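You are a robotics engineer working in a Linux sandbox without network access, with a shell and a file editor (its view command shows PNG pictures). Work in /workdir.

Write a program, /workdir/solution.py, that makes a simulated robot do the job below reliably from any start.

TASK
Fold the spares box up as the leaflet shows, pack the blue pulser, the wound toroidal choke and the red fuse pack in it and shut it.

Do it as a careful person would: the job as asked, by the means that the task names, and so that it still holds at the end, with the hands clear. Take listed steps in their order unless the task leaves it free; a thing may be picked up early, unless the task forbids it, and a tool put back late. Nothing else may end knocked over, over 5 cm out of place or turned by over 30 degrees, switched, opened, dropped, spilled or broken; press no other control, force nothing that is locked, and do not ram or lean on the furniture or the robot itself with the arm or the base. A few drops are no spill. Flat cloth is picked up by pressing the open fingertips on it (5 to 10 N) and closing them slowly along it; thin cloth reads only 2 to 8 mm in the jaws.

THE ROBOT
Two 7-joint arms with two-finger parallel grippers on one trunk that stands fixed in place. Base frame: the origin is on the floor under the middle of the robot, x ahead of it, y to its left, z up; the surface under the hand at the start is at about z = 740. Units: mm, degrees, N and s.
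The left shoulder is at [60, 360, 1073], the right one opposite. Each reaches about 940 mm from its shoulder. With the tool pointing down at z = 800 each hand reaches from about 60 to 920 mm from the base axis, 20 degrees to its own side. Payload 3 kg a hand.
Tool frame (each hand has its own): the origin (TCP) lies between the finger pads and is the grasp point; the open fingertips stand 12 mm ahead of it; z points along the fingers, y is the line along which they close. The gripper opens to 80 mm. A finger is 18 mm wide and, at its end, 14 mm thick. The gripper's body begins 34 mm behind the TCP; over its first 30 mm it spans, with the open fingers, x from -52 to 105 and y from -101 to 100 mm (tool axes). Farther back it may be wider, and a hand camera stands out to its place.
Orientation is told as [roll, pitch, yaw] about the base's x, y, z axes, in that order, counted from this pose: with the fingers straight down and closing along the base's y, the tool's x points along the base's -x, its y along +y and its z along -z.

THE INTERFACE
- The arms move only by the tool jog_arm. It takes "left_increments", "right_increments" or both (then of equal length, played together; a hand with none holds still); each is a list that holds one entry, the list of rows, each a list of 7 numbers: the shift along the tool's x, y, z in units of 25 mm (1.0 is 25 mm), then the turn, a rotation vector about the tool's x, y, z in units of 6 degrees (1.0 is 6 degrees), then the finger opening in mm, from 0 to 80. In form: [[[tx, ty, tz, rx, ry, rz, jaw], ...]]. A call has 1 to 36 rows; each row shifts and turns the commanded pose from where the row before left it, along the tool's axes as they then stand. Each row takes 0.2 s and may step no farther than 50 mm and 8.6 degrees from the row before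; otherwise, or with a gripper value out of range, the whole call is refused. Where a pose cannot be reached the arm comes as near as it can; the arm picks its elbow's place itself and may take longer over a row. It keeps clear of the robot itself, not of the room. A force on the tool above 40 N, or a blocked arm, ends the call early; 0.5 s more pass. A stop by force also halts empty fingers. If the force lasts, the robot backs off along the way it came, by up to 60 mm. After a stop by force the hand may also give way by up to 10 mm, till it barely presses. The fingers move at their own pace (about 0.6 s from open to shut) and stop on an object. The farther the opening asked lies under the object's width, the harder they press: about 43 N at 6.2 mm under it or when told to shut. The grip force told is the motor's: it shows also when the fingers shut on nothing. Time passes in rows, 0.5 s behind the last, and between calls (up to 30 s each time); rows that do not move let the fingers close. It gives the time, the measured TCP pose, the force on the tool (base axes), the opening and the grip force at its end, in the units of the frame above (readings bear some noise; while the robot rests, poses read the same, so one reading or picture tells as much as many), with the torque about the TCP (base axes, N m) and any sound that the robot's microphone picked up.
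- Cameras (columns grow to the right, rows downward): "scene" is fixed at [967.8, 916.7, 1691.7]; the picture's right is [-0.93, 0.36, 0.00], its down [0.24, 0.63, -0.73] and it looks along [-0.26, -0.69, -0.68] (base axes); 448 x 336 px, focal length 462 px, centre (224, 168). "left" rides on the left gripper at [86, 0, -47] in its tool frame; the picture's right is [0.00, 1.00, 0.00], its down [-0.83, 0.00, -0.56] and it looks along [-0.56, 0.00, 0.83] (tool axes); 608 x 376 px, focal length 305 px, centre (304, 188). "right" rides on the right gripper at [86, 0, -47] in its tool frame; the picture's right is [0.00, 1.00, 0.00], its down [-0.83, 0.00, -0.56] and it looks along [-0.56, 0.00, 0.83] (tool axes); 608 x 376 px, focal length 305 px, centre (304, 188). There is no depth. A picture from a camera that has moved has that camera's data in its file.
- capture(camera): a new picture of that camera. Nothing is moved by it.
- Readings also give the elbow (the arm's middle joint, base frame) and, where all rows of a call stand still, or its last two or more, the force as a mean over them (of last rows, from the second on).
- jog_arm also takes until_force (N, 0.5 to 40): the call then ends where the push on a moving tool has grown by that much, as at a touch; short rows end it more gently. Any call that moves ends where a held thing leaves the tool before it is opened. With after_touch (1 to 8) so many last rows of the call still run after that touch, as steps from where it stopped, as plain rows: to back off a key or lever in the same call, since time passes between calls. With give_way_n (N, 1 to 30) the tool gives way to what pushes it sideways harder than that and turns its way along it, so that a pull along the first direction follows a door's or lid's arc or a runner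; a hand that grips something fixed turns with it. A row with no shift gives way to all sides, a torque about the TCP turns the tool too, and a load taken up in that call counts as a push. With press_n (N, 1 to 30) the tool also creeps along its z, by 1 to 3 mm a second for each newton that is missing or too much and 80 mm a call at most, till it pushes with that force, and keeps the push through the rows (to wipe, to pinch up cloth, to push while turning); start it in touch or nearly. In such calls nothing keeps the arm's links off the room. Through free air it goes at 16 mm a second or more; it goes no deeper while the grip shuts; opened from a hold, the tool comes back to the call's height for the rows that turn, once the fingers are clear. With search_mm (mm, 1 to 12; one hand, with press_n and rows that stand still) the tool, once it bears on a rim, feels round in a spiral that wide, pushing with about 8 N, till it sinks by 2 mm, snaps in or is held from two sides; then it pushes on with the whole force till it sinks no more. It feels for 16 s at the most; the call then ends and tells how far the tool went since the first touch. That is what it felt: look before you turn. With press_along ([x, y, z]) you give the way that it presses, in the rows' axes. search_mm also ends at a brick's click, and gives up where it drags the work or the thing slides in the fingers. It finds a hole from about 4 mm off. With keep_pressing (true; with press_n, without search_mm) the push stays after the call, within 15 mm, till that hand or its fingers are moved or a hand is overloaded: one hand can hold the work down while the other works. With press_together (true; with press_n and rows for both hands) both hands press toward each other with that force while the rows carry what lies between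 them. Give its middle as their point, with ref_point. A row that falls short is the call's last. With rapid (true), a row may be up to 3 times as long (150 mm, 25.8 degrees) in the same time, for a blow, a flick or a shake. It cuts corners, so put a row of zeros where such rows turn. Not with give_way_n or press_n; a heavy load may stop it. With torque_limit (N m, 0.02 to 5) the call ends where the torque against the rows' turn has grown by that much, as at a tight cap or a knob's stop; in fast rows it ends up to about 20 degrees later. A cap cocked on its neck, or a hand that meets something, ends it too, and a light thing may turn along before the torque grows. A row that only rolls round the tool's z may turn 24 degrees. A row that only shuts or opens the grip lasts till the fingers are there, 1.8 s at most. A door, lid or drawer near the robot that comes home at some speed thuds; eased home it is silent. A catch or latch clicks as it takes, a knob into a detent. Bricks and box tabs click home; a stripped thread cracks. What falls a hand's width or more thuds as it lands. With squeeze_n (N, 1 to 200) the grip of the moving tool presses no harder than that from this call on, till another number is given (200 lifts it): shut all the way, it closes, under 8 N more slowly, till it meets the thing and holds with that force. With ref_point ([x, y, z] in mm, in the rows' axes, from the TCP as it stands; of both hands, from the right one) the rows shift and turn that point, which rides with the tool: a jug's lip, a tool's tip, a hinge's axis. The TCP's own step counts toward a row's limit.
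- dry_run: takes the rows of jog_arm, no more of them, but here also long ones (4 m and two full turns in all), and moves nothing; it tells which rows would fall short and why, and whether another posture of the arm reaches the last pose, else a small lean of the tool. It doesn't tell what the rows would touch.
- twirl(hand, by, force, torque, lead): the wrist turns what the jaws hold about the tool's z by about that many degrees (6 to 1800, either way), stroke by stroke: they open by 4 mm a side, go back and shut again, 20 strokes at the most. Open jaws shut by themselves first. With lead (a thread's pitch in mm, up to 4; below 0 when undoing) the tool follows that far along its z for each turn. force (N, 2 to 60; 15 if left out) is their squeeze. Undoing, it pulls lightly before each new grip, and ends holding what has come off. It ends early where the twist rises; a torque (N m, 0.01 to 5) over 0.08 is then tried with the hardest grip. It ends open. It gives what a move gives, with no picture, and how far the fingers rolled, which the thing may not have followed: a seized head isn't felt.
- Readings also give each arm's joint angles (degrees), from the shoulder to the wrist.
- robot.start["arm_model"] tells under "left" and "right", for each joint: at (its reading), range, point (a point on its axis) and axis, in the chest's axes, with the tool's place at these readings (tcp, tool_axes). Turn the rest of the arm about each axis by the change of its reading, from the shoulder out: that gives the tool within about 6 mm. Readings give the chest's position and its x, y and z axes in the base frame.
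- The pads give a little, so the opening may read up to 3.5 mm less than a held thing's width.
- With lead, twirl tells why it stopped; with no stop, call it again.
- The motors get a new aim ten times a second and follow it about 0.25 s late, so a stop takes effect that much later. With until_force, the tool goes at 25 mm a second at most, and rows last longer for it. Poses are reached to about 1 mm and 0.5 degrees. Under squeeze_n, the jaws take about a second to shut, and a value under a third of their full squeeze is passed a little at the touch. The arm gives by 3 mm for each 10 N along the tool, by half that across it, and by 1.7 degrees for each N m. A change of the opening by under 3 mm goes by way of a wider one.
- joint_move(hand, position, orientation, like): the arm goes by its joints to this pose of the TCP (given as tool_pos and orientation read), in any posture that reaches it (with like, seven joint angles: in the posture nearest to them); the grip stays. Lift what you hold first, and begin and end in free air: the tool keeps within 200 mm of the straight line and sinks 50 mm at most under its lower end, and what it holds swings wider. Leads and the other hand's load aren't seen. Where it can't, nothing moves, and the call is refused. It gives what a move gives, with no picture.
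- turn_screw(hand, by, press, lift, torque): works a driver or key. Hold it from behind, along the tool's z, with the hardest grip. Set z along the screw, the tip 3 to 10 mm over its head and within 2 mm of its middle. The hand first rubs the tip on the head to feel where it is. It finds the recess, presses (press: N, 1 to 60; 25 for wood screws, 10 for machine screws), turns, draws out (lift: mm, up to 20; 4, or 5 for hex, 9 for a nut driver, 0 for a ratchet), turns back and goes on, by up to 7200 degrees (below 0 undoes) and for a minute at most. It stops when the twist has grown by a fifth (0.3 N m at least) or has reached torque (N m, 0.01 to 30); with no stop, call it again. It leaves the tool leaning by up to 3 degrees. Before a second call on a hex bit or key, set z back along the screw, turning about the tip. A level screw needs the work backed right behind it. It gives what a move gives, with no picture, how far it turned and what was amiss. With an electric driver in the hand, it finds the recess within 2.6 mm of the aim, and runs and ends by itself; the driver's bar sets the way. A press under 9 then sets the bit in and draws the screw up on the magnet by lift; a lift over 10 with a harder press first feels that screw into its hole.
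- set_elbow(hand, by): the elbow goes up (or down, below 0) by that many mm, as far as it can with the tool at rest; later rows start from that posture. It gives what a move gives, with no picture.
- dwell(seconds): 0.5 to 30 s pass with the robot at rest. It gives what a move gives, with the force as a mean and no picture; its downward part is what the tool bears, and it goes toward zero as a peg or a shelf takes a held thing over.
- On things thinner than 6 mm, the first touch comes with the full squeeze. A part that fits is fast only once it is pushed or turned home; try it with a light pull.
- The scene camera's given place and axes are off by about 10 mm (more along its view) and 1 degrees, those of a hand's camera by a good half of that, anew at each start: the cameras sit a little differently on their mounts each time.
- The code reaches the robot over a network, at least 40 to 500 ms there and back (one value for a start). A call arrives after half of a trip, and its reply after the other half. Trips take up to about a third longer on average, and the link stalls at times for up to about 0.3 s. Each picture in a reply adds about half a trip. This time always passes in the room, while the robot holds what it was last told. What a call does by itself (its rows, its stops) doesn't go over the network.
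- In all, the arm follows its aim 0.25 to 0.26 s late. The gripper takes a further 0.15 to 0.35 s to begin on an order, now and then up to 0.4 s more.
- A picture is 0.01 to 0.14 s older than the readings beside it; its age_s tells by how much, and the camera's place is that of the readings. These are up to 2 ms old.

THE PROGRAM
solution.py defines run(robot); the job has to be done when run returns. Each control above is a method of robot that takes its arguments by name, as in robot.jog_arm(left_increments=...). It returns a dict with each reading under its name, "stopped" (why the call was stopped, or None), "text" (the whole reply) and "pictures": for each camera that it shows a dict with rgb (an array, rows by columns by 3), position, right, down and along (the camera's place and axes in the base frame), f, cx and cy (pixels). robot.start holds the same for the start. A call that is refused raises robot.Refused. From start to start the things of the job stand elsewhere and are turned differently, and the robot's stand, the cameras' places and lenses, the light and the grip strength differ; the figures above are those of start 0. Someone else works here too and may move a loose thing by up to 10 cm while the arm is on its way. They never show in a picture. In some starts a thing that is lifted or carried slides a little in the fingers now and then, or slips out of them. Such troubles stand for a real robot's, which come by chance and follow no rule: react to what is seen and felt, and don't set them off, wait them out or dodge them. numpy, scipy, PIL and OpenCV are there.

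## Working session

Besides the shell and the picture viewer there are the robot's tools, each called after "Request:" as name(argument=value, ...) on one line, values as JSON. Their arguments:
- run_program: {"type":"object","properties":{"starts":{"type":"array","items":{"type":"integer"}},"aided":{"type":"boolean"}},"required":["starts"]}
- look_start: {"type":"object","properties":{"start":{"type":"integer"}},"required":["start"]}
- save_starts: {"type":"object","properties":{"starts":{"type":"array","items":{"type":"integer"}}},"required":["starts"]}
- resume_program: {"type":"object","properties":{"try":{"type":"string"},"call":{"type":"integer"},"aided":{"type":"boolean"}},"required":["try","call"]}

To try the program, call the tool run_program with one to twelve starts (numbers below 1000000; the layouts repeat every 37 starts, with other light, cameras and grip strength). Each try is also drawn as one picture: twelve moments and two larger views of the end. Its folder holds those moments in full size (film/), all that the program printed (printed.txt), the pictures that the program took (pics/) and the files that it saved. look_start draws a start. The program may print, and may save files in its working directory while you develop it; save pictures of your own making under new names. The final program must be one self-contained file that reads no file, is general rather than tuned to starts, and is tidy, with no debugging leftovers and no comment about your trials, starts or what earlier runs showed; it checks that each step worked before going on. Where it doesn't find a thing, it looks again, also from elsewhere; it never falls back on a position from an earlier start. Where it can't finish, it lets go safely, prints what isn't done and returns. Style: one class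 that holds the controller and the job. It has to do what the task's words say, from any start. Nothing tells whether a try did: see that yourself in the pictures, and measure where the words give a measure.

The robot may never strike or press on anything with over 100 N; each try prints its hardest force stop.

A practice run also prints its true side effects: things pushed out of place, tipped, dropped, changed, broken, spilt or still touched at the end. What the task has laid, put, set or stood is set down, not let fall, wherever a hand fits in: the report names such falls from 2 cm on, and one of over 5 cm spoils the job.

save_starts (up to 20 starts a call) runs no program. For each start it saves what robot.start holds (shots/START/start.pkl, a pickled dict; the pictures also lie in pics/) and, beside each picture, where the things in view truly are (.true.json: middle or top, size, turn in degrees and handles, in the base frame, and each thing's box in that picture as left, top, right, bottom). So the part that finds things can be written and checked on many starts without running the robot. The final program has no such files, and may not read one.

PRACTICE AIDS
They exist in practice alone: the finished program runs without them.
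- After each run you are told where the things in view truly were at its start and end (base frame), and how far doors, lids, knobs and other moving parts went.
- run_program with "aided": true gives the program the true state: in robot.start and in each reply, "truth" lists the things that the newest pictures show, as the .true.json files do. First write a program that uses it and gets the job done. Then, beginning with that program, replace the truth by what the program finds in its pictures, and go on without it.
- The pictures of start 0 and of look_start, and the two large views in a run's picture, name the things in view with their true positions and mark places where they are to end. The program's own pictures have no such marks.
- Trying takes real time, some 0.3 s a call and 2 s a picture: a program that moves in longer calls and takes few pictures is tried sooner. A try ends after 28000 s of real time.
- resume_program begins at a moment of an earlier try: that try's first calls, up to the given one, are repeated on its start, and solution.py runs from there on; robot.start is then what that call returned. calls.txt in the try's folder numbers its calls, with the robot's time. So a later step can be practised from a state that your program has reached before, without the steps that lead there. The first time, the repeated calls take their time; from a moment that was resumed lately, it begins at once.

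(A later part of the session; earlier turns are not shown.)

View /workdir/pics/s0_scene.png

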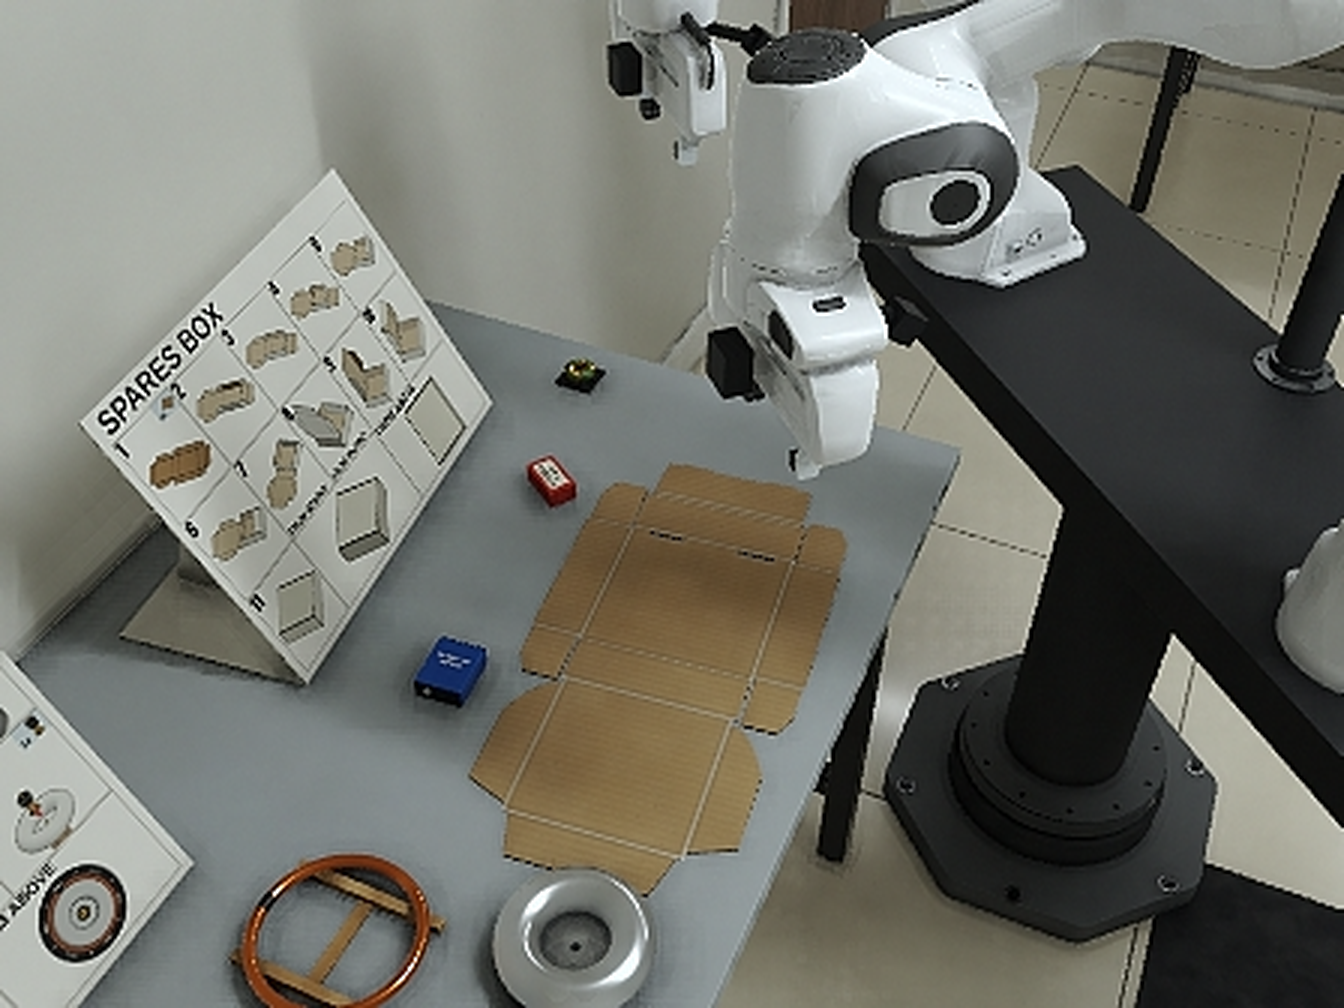

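View /workdir/pics/s0_left.png

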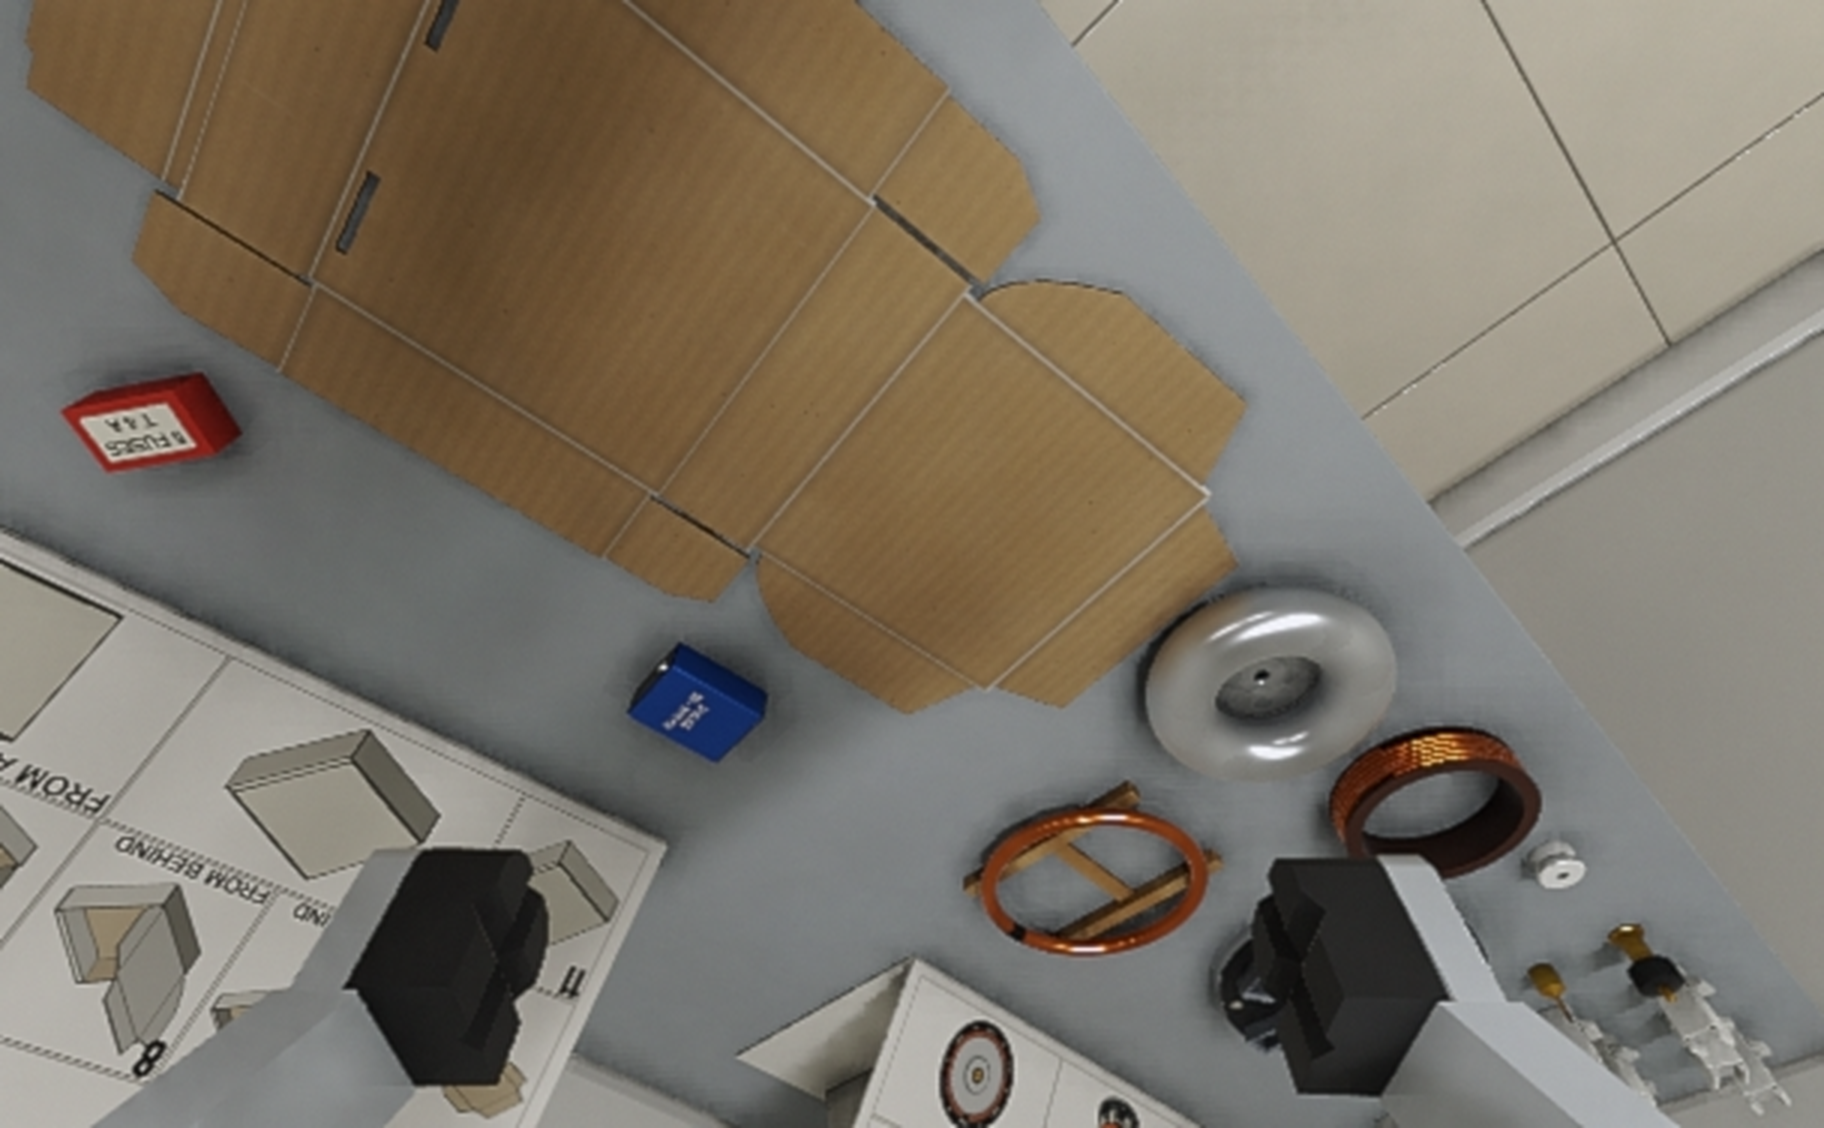

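View /workdir/pics/s0_right.png

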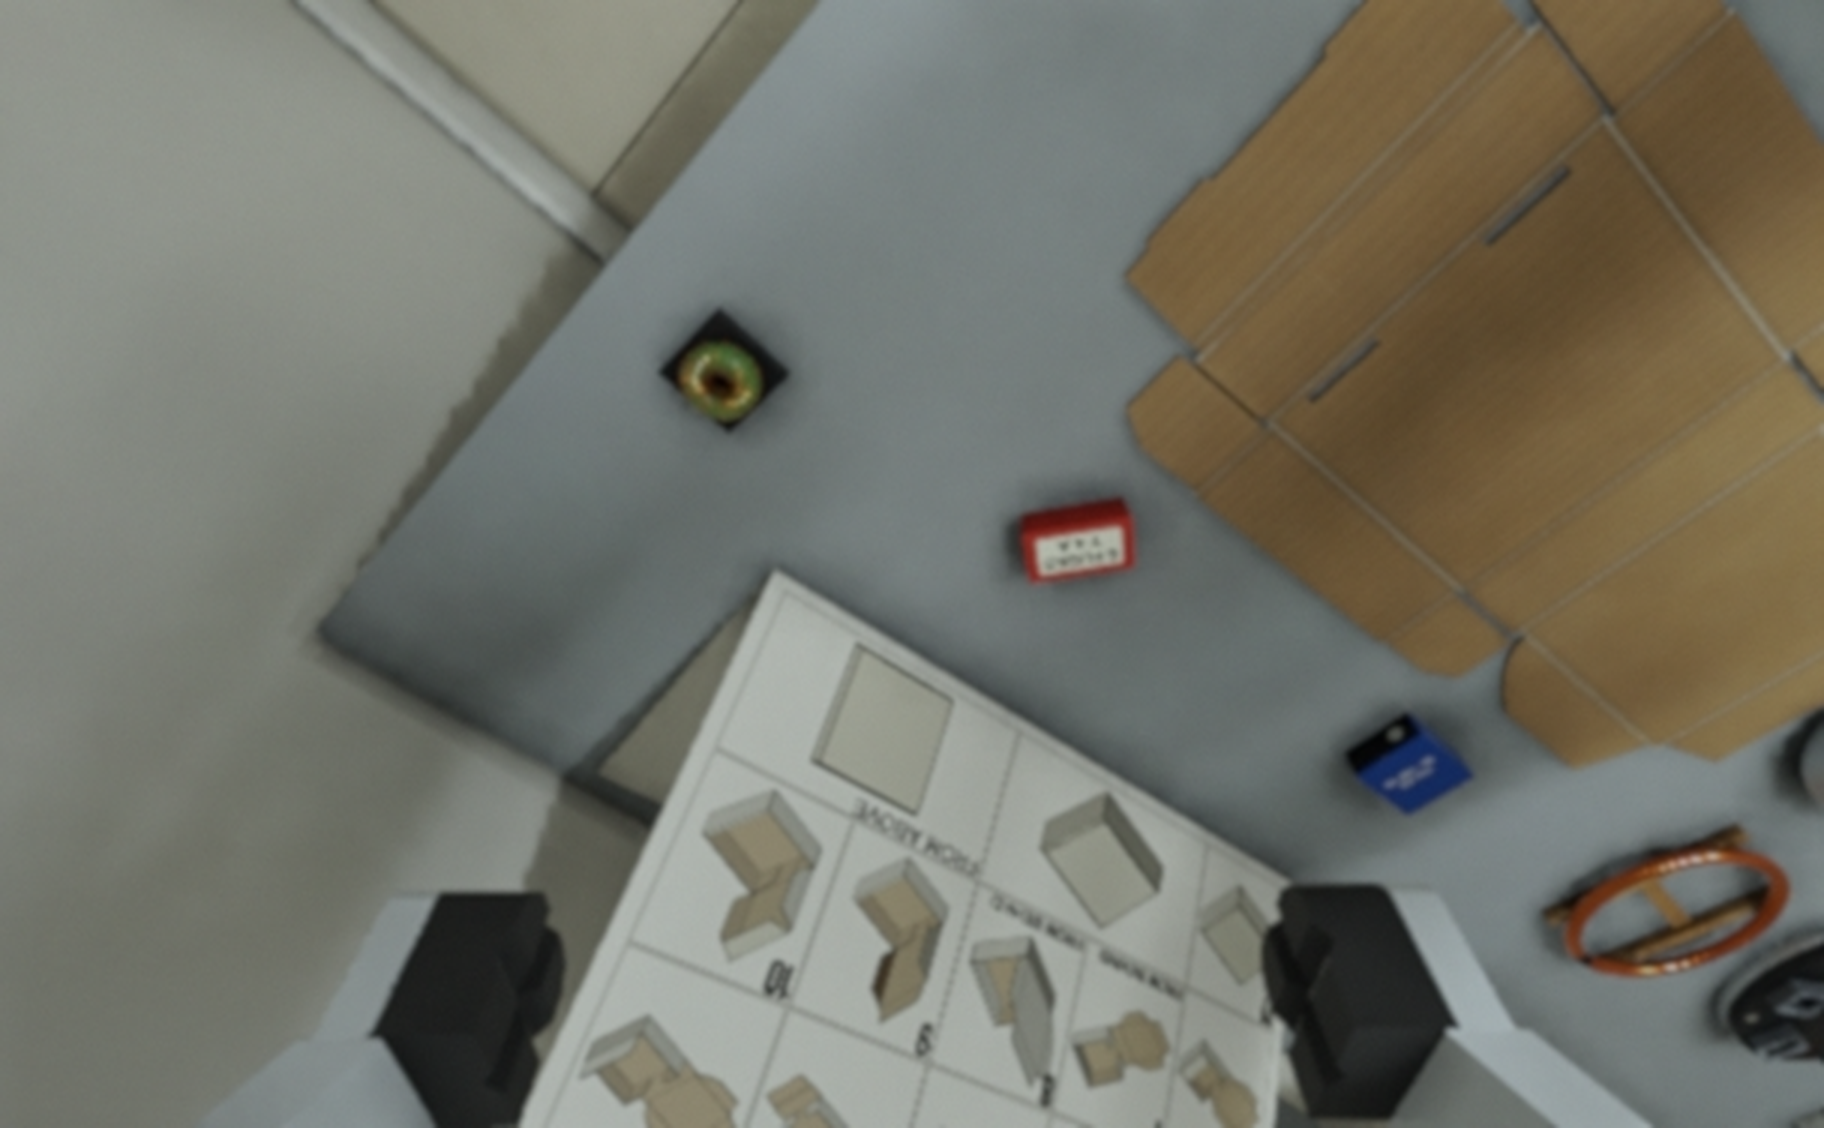

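```bash
cd /workdir; python3 -c "
from PIL import Image
import os,json,pickle
S=[s for s in range(20) if os.path.exists(f'shots/{s}/start.pkl')]
W=Image.new('RGB',(448*4,336*5))
for i,s in enumerate(S):
    W.paste(Image.open(f'shots/{s}/pics/000_scene.png'),(448*(i%4),336*(i//4)))
    T={}
    for c in ['scene','left','right']:
        for t in json.load(open(f'shots/{s}/pics/000_{c}.true.json'))['things']: T[t['name']]=t
    st=pickle.load(open(f'shots/{s}/start.pkl','rb'))
    print(s,st['chest position'],[(n[:8],T[n]['centre'],T[n]['size'],T[n]['yaw']) for n in T if 'size' in T[n] and 'centre' in T[n]], len(T))
W.save('pics/all.png')
"
```

```text
0 [0.1, -0.1, 1072.9] [('spares b', [618.0, 92.0, 741.0], [163.0, 158.0, 3.0], -38.0), ('blue pul', [853.0, 108.0, 750.0], [46.0, 55.0, 21.0], -40.0), ('wound to', [607.0, -269.0, 750.0], [42.0, 42.0, 20.0], 133.0), ('red fuse', [693.0, -104.0, 750.0], [52.0, 30.0, 20.0], -79.0)] 16
1 [-0.0, -0.1, 1073.0] [('spares b', [553.0, 31.0, 741.0], [163.0, 158.0, 3.0], -91.0), ('blue pul', [772.0, -183.0, 750.0], [46.0, 55.0, 21.0], 91.0), ('wound to', [447.0, -240.0, 750.0], [42.0, 42.0, 20.0], -167.0), ('red fuse', [642.0, -201.0, 750.0], [52.0, 30.0, 20.0], 151.0), ('leaflet', [589.0, -381.0, 873.0], [420.0, 193.0, 265.0], 179.0)] 16
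2 [0.1, -0.1, 1073.1] [('spares b', [456.0, 159.0, 741.0], [163.0, 158.0, 3.0], -43.0), ('blue pul', [899.0, 335.0, 750.0], [46.0, 55.0, 21.0], 22.0), ('wound to', [560.0, -57.0, 750.0], [42.0, 42.0, 20.0], -56.0), ('red fuse', [604.0, 22.0, 750.0], [52.0, 30.0, 20.0], -137.0), ('leaflet', [823.0, -22.0, 873.0], [420.0, 193.0, 265.0], -131.0), ('small to', [762.0, 542.0, 757.0], [122.0, 119.0, 34.0], -135.0)] 16
3 [0.1, 0.1, 1072.9] [('spares b', [572.0, 82.0, 741.0], [163.0, 158.0, 3.0], -59.0), ('blue pul', [883.0, 85.0, 750.0], [46.0, 55.0, 21.0], -49.0), ('wound to', [775.0, -5.0, 750.0], [42.0, 42.0, 20.0], -177.0), ('red fuse', [513.0, -185.0, 750.0], [52.0, 30.0, 20.0], 100.0), ('small to', [832.0, 401.0, 757.0], [122.0, 119.0, 34.0], -135.0), ('leaflet', [902.0, -110.0, 873.0], [420.0, 193.0, 265.0], -135.0)] 16
4 [-0.1, 0.3, 1073.1] [('spares b', [505.0, -14.0, 741.0], [163.0, 158.0, 3.0], -90.0), ('blue pul', [556.0, -195.0, 750.0], [46.0, 55.0, 21.0], -71.0), ('wound to', [652.0, -195.0, 750.0], [42.0, 42.0, 20.0], 15.0), ('red fuse', [365.0, -227.0, 750.0], [52.0, 30.0, 20.0], -136.0), ('leaflet', [515.0, -393.0, 873.0], [420.0, 193.0, 265.0], 176.0)] 16
5 [-0.0, 0.0, 1073.0] [('spares b', [511.0, 4.0, 741.0], [163.0, 158.0, 3.0], -66.0), ('blue pul', [845.0, -111.0, 750.0], [46.0, 55.0, 21.0], 109.0), ('wound to', [710.0, -126.0, 750.0], [42.0, 42.0, 20.0], 60.0), ('red fuse', [448.0, -247.0, 750.0], [52.0, 30.0, 20.0], 123.0), ('leaflet', [627.0, -397.0, 873.0], [420.0, 193.0, 265.0], -179.0)] 16
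6 [-0.0, 0.0, 1073.0] [('spares b', [543.0, 48.0, 741.0], [163.0, 158.0, 3.0], -58.0), ('blue pul', [872.0, 63.0, 750.0], [46.0, 55.0, 21.0], 59.0), ('wound to', [612.0, -147.0, 750.0], [42.0, 42.0, 20.0], -180.0), ('red fuse', [770.0, -56.0, 750.0], [52.0, 30.0, 20.0], -134.0)] 16
8 [0.1, -0.1, 1073.0] [('spares b', [548.0, 30.0, 741.0], [163.0, 158.0, 3.0], -43.0), ('blue pul', [921.0, 165.0, 750.0], [46.0, 55.0, 21.0], -28.0), ('wound to', [760.0, -78.0, 750.0], [42.0, 42.0, 20.0], -130.0), ('red fuse', [649.0, -165.0, 750.0], [52.0, 30.0, 20.0], -97.0), ('leaflet', [858.0, -200.0, 873.0], [420.0, 193.0, 265.0], -135.0)] 16
9 [0.1, 0.1, 1072.9] [('spares b', [583.0, 85.0, 741.0], [163.0, 158.0, 3.0], -36.0), ('blue pul', [919.0, 198.0, 750.0], [46.0, 55.0, 21.0], -107.0), ('wound to', [712.0, -49.0, 750.0], [42.0, 42.0, 20.0], -165.0), ('red fuse', [579.0, -192.0, 750.0], [52.0, 30.0, 20.0], 102.0), ('leaflet', [838.0, -160.0, 873.0], [420.0, 193.0, 265.0], -136.0)] 16
10 [-0.1, 0.2, 1073.1] [('spares b', [465.0, 26.0, 741.0], [163.0, 158.0, 3.0], -86.0), ('blue pul', [803.0, -145.0, 750.0], [46.0, 55.0, 21.0], -136.0), ('wound to', [828.0, -264.0, 750.0], [42.0, 42.0, 20.0], 25.0), ('red fuse', [582.0, -162.0, 750.0], [52.0, 30.0, 20.0], 170.0), ('leaflet', [517.0, -382.0, 873.0], [420.0, 193.0, 265.0], 180.0)] 16
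11 [0.0, 0.1, 1073.0] [('spares b', [593.0, 61.0, 741.0], [163.0, 158.0, 3.0], -19.0), ('blue pul', [875.0, 195.0, 750.0], [46.0, 55.0, 21.0], 27.0), ('wound to', [619.0, -191.0, 750.0], [42.0, 42.0, 20.0], 50.0), ('red fuse', [805.0, 23.0, 750.0], [52.0, 30.0, 20.0], -92.0)] 16
12 [-0.2, -0.3, 1073.0] [('spares b', [555.0, 99.0, 741.0], [163.0, 158.0, 3.0], -55.0), ('blue pul', [818.0, 70.0, 750.0], [46.0, 55.0, 21.0], 123.0), ('wound to', [602.0, -198.0, 750.0], [42.0, 42.0, 20.0], -139.0), ('red fuse', [644.0, -85.0, 750.0], [52.0, 30.0, 20.0], 158.0)] 16
13 [0.2, -0.0, 1073.0] [('spares b', [489.0, 21.0, 741.0], [163.0, 158.0, 3.0], -77.0), ('blue pul', [872.0, -201.0, 750.0], [46.0, 55.0, 21.0], -12.0), ('wound to', [572.0, -197.0, 750.0], [42.0, 42.0, 20.0], -163.0), ('red fuse', [324.0, -141.0, 750.0], [52.0, 30.0, 20.0], 79.0), ('leaflet', [586.0, -344.0, 873.0], [420.0, 193.0, 265.0], -180.0)] 16
14 [-0.1, -0.1, 1072.8] [('spares b', [489.0, -16.0, 741.0], [163.0, 158.0, 3.0], -71.0), ('blue pul', [856.0, -173.0, 750.0], [46.0, 55.0, 21.0], 107.0), ('wound to', [654.0, -154.0, 750.0], [42.0, 42.0, 20.0], -127.0), ('red fuse', [476.0, -209.0, 750.0], [52.0, 30.0, 20.0], 5.0), ('leaflet', [644.0, -399.0, 873.0], [420.0, 193.0, 265.0], 172.0)] 16
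15 [-0.2, 0.0, 1073.1] [('spares b', [566.0, -26.0, 741.0], [163.0, 158.0, 3.0], -110.0), ('blue pul', [828.0, -262.0, 750.0], [46.0, 55.0, 21.0], -55.0), ('wound to', [616.0, -241.0, 750.0], [42.0, 42.0, 20.0], -129.0), ('red fuse', [471.0, -243.0, 750.0], [52.0, 30.0, 20.0], -19.0), ('leaflet', [663.0, -438.0, 873.0], [420.0, 193.0, 265.0], 177.0)] 16
16 [0.1, 0.0, 1073.2] [('spares b', [505.0, -58.0, 741.0], [163.0, 158.0, 3.0], -69.0), ('blue pul', [887.0, -331.0, 750.0], [46.0, 55.0, 21.0], -75.0), ('wound to', [700.0, -174.0, 750.0], [42.0, 42.0, 20.0], -164.0), ('red fuse', [562.0, -263.0, 750.0], [52.0, 30.0, 20.0], 164.0), ('leaflet', [511.0, -423.0, 873.0], [420.0, 193.0, 265.0], -176.0)] 16
17 [-0.2, -0.0, 1073.0] [('spares b', [503.0, 60.0, 741.0], [163.0, 158.0, 3.0], -24.0), ('blue pul', [933.0, 292.0, 750.0], [46.0, 55.0, 21.0], -18.0), ('wound to', [752.0, 45.0, 750.0], [42.0, 42.0, 20.0], -107.0), ('red fuse', [605.0, -214.0, 750.0], [52.0, 30.0, 20.0], 125.0)] 16
18 [-0.1, -0.1, 1073.0] [('spares b', [608.0, 199.0, 741.0], [163.0, 158.0, 3.0], -48.0), ('blue pul', [750.0, 54.0, 750.0], [46.0, 55.0, 21.0], -2.0), ('wound to', [654.0, -23.0, 750.0], [42.0, 42.0, 20.0], 31.0), ('red fuse', [758.0, -168.0, 750.0], [52.0, 30.0, 20.0], -35.0)] 16
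19 [0.1, -0.1, 1073.1] [('spares b', [517.0, -79.0, 741.0], [163.0, 158.0, 3.0], -102.0), ('blue pul', [907.0, -284.0, 750.0], [46.0, 55.0, 21.0], -36.0), ('wound to', [746.0, -296.0, 750.0], [42.0, 42.0, 20.0], -26.0), ('red fuse', [328.0, -269.0, 750.0], [52.0, 30.0, 20.0], 66.0), ('leaflet', [541.0, -489.0, 873.0], [420.0, 193.0, 265.0], -173.0)] 16
```

View /workdir/pics/all.png

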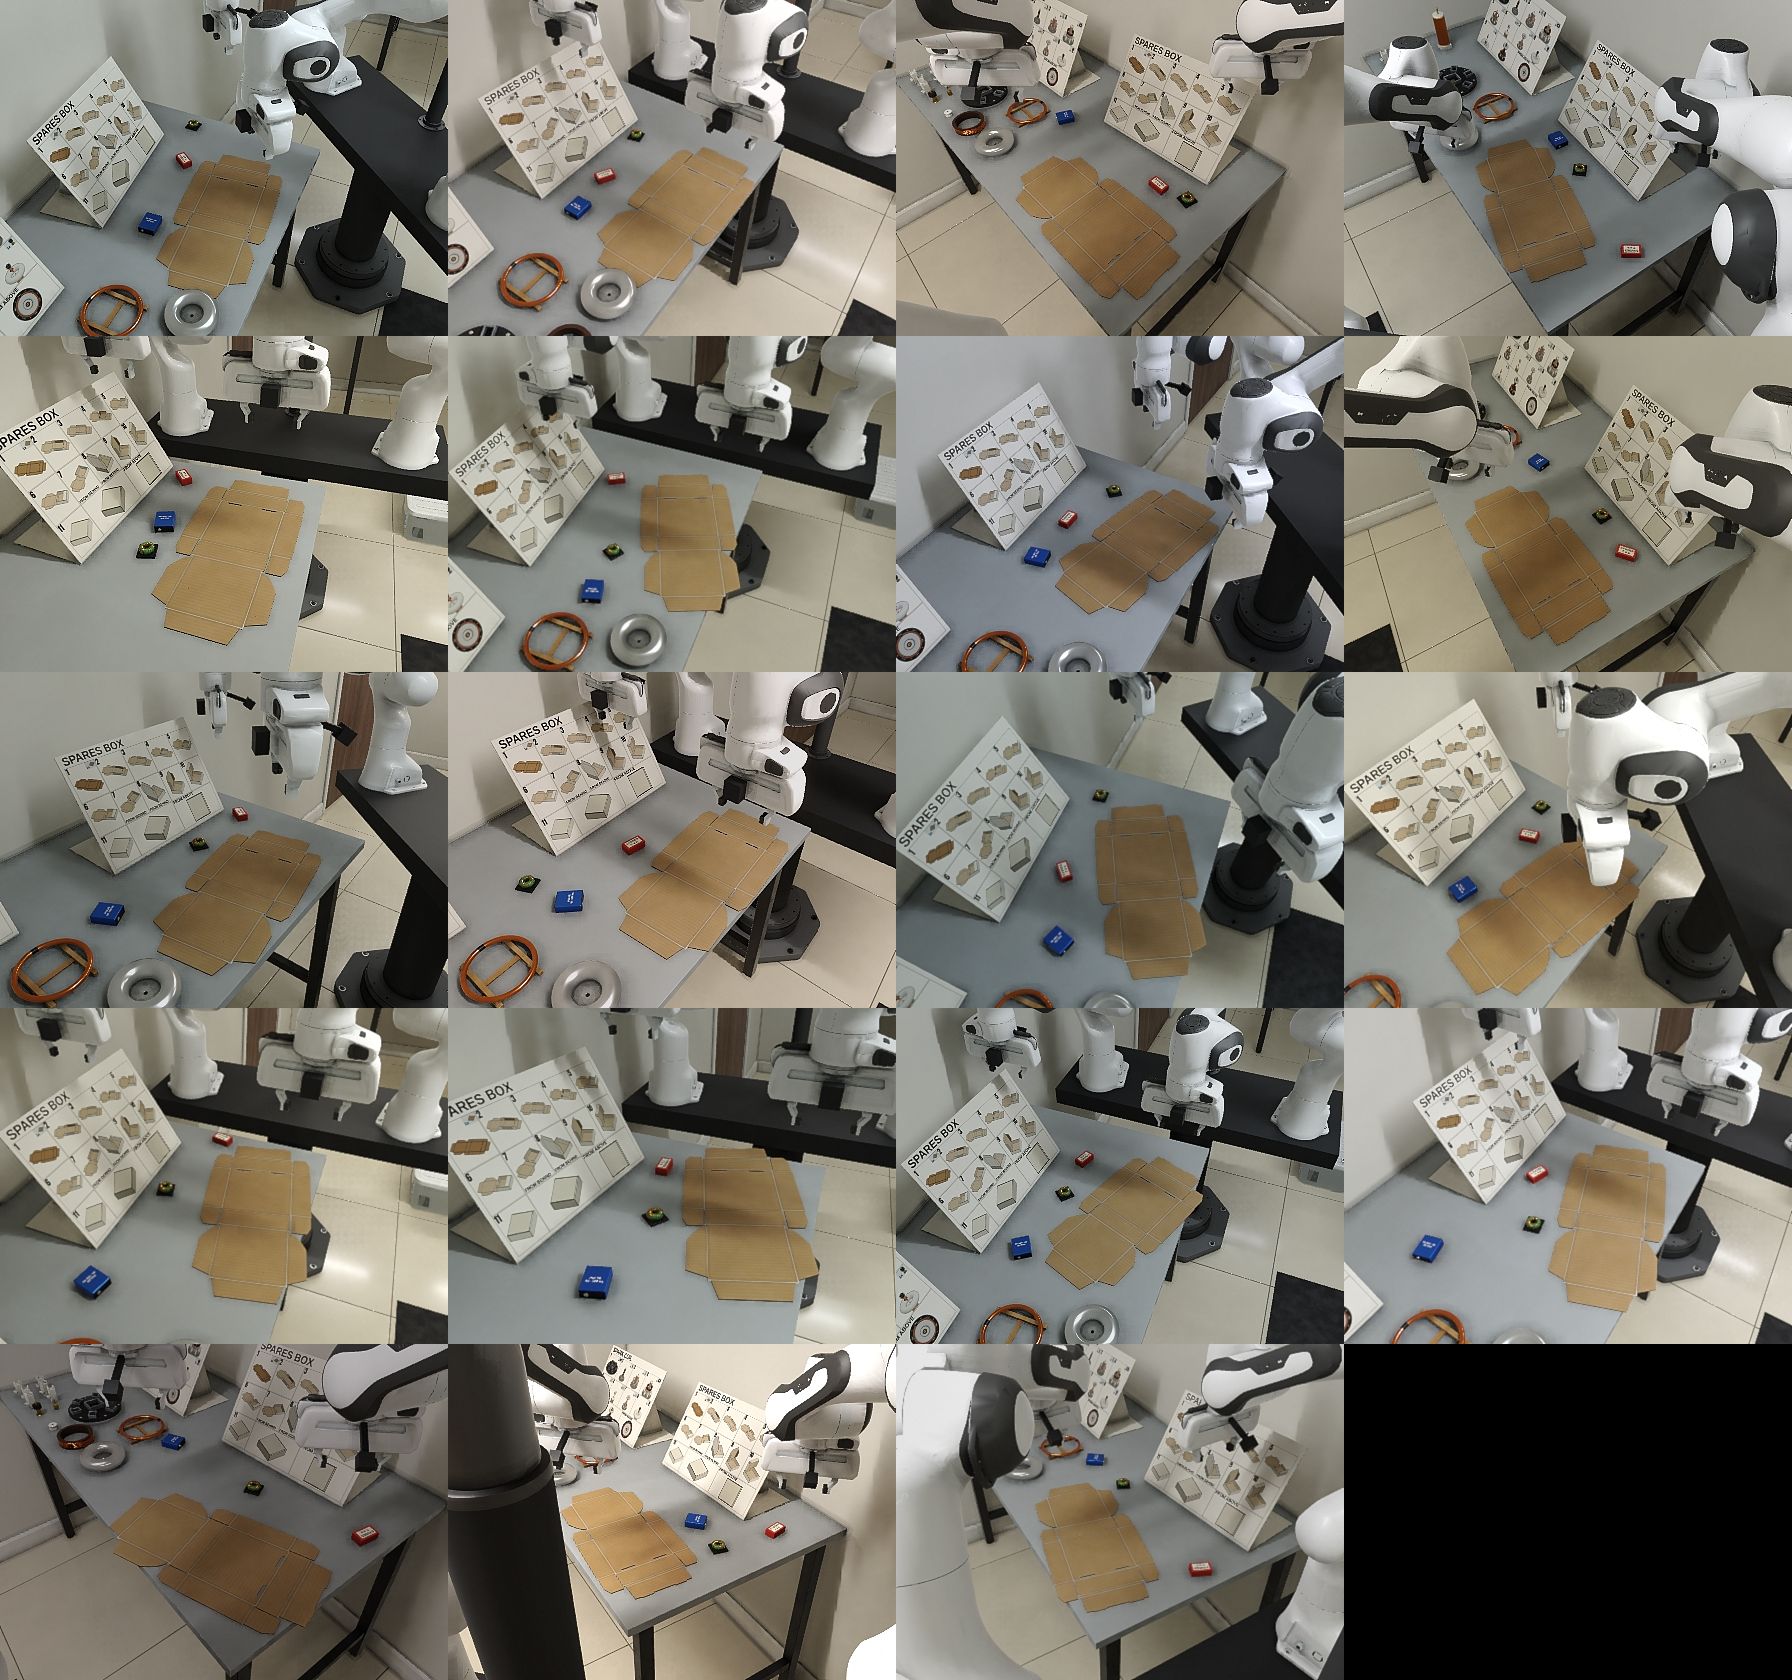

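Request:
save_starts(starts=[20,21,22,23,24,25,26,27,28,29,30,31,32,33,34,35,36,37,38,44])

```text
shots/20: start.pkl, pics/000_scene.true.json, pics/000_right.true.json, pics/000_left.true.json
shots/21: start.pkl, pics/000_scene.true.json, pics/000_right.true.json, pics/000_left.true.json
shots/22: start.pkl, pics/000_scene.true.json, pics/000_right.true.json, pics/000_left.true.json
shots/23: start.pkl, pics/000_scene.true.json, pics/000_right.true.json, pics/000_left.true.json
shots/24: start.pkl, pics/000_scene.true.json, pics/000_right.true.json, pics/000_left.true.json
shots/25: start.pkl, pics/000_scene.true.json, pics/000_right.true.json, pics/000_left.true.json
shots/26: start.pkl, pics/000_scene.true.json, pics/000_right.true.json, pics/000_left.true.json
shots/27: start.pkl, pics/000_scene.true.json, pics/000_right.true.json, pics/000_left.true.json
shots/28: start.pkl, pics/000_scene.true.json, pics/000_right.true.json, pics/000_left.true.json
shots/29: start.pkl, pics/000_scene.true.json, pics/000_right.true.json, pics/000_left.true.json
shots/30: start.pkl, pics/000_scene.true.json, pics/000_right.true.json, pics/000_left.true.json
shots/31: start.pkl, pics/000_scene.true.json, pics/000_right.true.json, pics/000_left.true.json
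shots/32: start.pkl, pics/000_scene.true.json, pics/000_right.true.json, pics/000_left.true.json
shots/33: start.pkl, pics/000_scene.true.json, pics/000_right.true.json, pics/000_left.true.json
shots/34: start.pkl, pics/000_scene.true.json, pics/000_right.true.json, pics/000_left.true.json
shots/35: start.pkl, pics/000_scene.true.json, pics/000_right.true.json, pics/000_left.true.json
shots/36: start.pkl, pics/000_scene.true.json, pics/000_right.true.json, pics/000_left.true.json
shots/37: start.pkl, pics/000_scene.true.json, pics/000_right.true.json, pics/000_left.true.json
shots/38: start.pkl, pics/000_scene.true.json, pics/000_right.true.json, pics/000_left.true.json
shots/44: start.pkl, pics/000_scene.true.json, pics/000_right.true.json, pics/000_left.true.json
```

```bash
cd /workdir; python3 -c "
from PIL import Image
import os,json,pickle
import numpy as np
S=[s for s in range(20,45) if os.path.exists(f'shots/{s}/start.pkl')]
W=Image.new('RGB',(448*4,336*5))
for i,s in enumerate(S):
    W.paste(Image.open(f'shots/{s}/pics/000_scene.png'),(448*(i%4),336*(i//4)))
W.save('pics/all.png')
for s in [s for s in range(0,45) if os.path.exists(f'shots/{s}/start.pkl')]:
    T={}
    for c in ['scene','left','right']:
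        for t in json.load(open(f'shots/{s}/pics/000_{c}.true.json'))['things']: T[t['name']]=t
    b=T['spares box']; a=np.radians(b['yaw']); R=np.array([[np.cos(a),np.sin(a)],[-np.sin(a),np.cos(a)]])
    print(s,b['centre'],b['yaw'],[(n[:5],(R@(np.array(T[n]['centre'][:2])-b['centre'][:2])).round().astype(int).tolist(),int((T[n]['yaw']-b['yaw'])%360)) for n in T if 'size' in T[n] and 'centre' in T[n] and n!='spares box'])
"
```

```text
0 [618.0, 92.0, 741.0] -38.0 [('blue ', [175, 157], 358), ('wound', [214, -291], 171), ('red f', [180, -108], 319)]
1 [553.0, 31.0, 741.0] -91.0 [('blue ', [210, 223], 182), ('wound', [273, -101], 284), ('red f', [230, 93], 242), ('leafl', [411, 43], 270)]
2 [456.0, 159.0, 741.0] -43.0 [('blue ', [204, 431], 65), ('wound', [223, -87], 347), ('red f', [202, 1], 266), ('leafl', [392, 118], 272), ('small', [-37, 489], 268)]
3 [572.0, 82.0, 741.0] -59.0 [('blue ', [158, 268], 10), ('wound', [179, 129], 242), ('red f', [198, -188], 159), ('small', [-140, 387], 284), ('leafl', [335, 184], 284)]
4 [505.0, -14.0, 741.0] -90.0 [('blue ', [181, 51], 19), ('wound', [181, 147], 105), ('red f', [213, -140], 314), ('leafl', [379, 10], 266)]
5 [511.0, 4.0, 741.0] -66.0 [('blue ', [241, 258], 175), ('wound', [200, 129], 126), ('red f', [204, -160], 189), ('leafl', [414, -57], 247)]
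6 [543.0, 48.0, 741.0] -58.0 [('blue ', [162, 287], 117), ('wound', [202, -45], 238), ('red f', [208, 137], 284)]
8 [548.0, 30.0, 741.0] -43.0 [('blue ', [181, 353], 15), ('wound', [229, 66], 273), ('red f', [207, -74], 306), ('leafl', [384, 43], 268)]
9 [583.0, 85.0, 741.0] -36.0 [('blue ', [205, 289], 289), ('wound', [183, -33], 231), ('red f', [160, -226], 138), ('leafl', [350, -48], 260)]
10 [465.0, 26.0, 741.0] -86.0 [('blue ', [194, 325], 310), ('wound', [315, 342], 111), ('red f', [196, 104], 256), ('leafl', [411, 23], 266)]
11 [593.0, 61.0, 741.0] -19.0 [('blue ', [223, 219], 46), ('wound', [107, -230], 69), ('red f', [213, 33], 287)]
12 [555.0, 99.0, 741.0] -55.0 [('blue ', [175, 199], 178), ('wound', [270, -132], 276), ('red f', [202, -33], 213)]
13 [489.0, 21.0, 741.0] -77.0 [('blue ', [302, 323], 65), ('wound', [231, 32], 274), ('red f', [121, -197], 156), ('leafl', [377, 12], 257)]
14 [489.0, -16.0, 741.0] -71.0 [('blue ', [268, 296], 178), ('wound', [184, 111], 304), ('red f', [178, -75], 76), ('leafl', [413, 22], 243)]
15 [566.0, -26.0, 741.0] -110.0 [('blue ', [132, 327], 55), ('wound', [185, 121], 341), ('red f', [236, -15], 91), ('leafl', [354, 232], 287)]
16 [505.0, -58.0, 741.0] -69.0 [('blue ', [392, 259], 354), ('wound', [178, 140], 265), ('red f', [212, -20], 233), ('leafl', [343, -125], 253)]
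17 [503.0, 60.0, 741.0] -24.0 [('blue ', [298, 387], 6), ('wound', [234, 88], 277), ('red f', [205, -209], 149)]
18 [608.0, 199.0, 741.0] -48.0 [('blue ', [203, 9], 46), ('wound', [196, -114], 79), ('red f', [373, -134], 13)]
19 [517.0, -79.0, 741.0] -102.0 [('blue ', [119, 424], 66), ('wound', [165, 269], 76), ('red f', [225, -145], 168), ('leafl', [396, 109], 289)]
20 [504.0, -36.0, 741.0] -112.0 [('blue ', [18, 349], 190), ('wound', [146, 148], 352), ('red f', [198, 10], 349), ('leafl', [306, 235], 286)]
21 [513.0, 12.0, 741.0] -72.0 [('blue ', [246, 111], 19), ('wound', [191, 0], 307), ('red f', [202, -92], 196), ('leafl', [390, -101], 261)]
22 [417.0, 5.0, 741.0] -65.0 [('blue ', [407, 270], 241), ('wound', [216, 71], 243), ('red f', [127, -195], 64), ('leafl', [379, -76], 244)]
23 [525.0, 0.0, 741.0] -70.0 [('blue ', [221, -2], 155), ('wound', [176, 267], 94), ('red f', [230, -96], 82), ('leafl', [433, -3], 248)]
24 [611.0, 152.0, 741.0] -62.0 [('blue ', [190, 108], 90), ('wound', [352, -22], 164), ('red f', [252, 14], 229)]
25 [541.0, -37.0, 741.0] -80.0 [('blue ', [202, 196], 315), ('wound', [179, 109], 303), ('red f', [192, -316], 34), ('leafl', [342, -70], 256)]
26 [500.0, 29.0, 741.0] -80.0 [('blue ', [326, 226], 150), ('wound', [202, 25], 243), ('red f', [198, -157], 332), ('leafl', [391, -89], 268)]
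27 [665.0, 41.0, 741.0] 84.0 [('blue ', [-160, -193], 127), ('wound', [-249, 36], 79), ('red f', [-237, 160], 10), ('leafl', [-408, -99], 93)]
28 [538.0, 7.0, 741.0] -75.0 [('blue ', [192, 274], 337), ('wound', [39, -239], 142), ('red f', [112, -256], 162), ('leafl', [377, -55], 252)]
29 [605.0, 80.0, 741.0] -15.0 [('blue ', [243, 13], 243), ('wound', [191, -68], 270), ('red f', [-82, -242], 326), ('leafl', [293, -212], 237)]
30 [506.0, 39.0, 741.0] -77.0 [('blue ', [14, 361], 89), ('wound', [180, 127], 103), ('red f', [264, 0], 78)]
31 [417.0, -20.0, 741.0] -66.0 [('blue ', [258, 335], 97), ('wound', [199, 120], 11), ('red f', [181, -32], 302), ('leafl', [372, -23], 253), ('small', [146, 488], 246)]
32 [547.0, 3.0, 741.0] -16.0 [('blue ', [172, -88], 246), ('wound', [206, 178], 354), ('red f', [81, -248], 17), ('leafl', [350, -103], 241)]
33 [404.0, 2.0, 741.0] -67.0 [('blue ', [313, 335], 193), ('wound', [220, 132], 342), ('red f', [224, 32], 52), ('leafl', [426, 84], 249), ('small', [163, 494], 247)]
34 [578.0, 49.0, 741.0] -32.0 [('blue ', [174, 5], 265), ('wound', [207, 93], 140), ('red f', [102, -239], 330), ('leafl', [369, -95], 257)]
35 [564.0, -86.0, 741.0] 68.0 [('blue ', [-54, -277], 168), ('wound', [-196, 115], 276), ('red f', [-187, 0], 55), ('leafl', [-310, -117], 116)]
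36 [588.0, 109.0, 741.0] -45.0 [('blue ', [264, 143], 114), ('wound', [228, -25], 211), ('red f', [185, -141], 221), ('leafl', [428, -15], 273)]
37 [618.0, 92.0, 741.0] -38.0 [('blue ', [175, 158], 358), ('wound', [214, -291], 171), ('red f', [180, -108], 319)]
38 [553.0, 31.0, 741.0] -91.0 [('blue ', [210, 223], 182), ('wound', [273, -101], 284), ('red f', [230, 93], 242), ('leafl', [411, 43], 270)]
44 [473.0, 16.0, 741.0] -102.0 [('blue ', [76, 439], 165), ('wound', [194, 171], 51), ('red f', [262, -41], 208), ('leafl', [330, 271], 284)]
```

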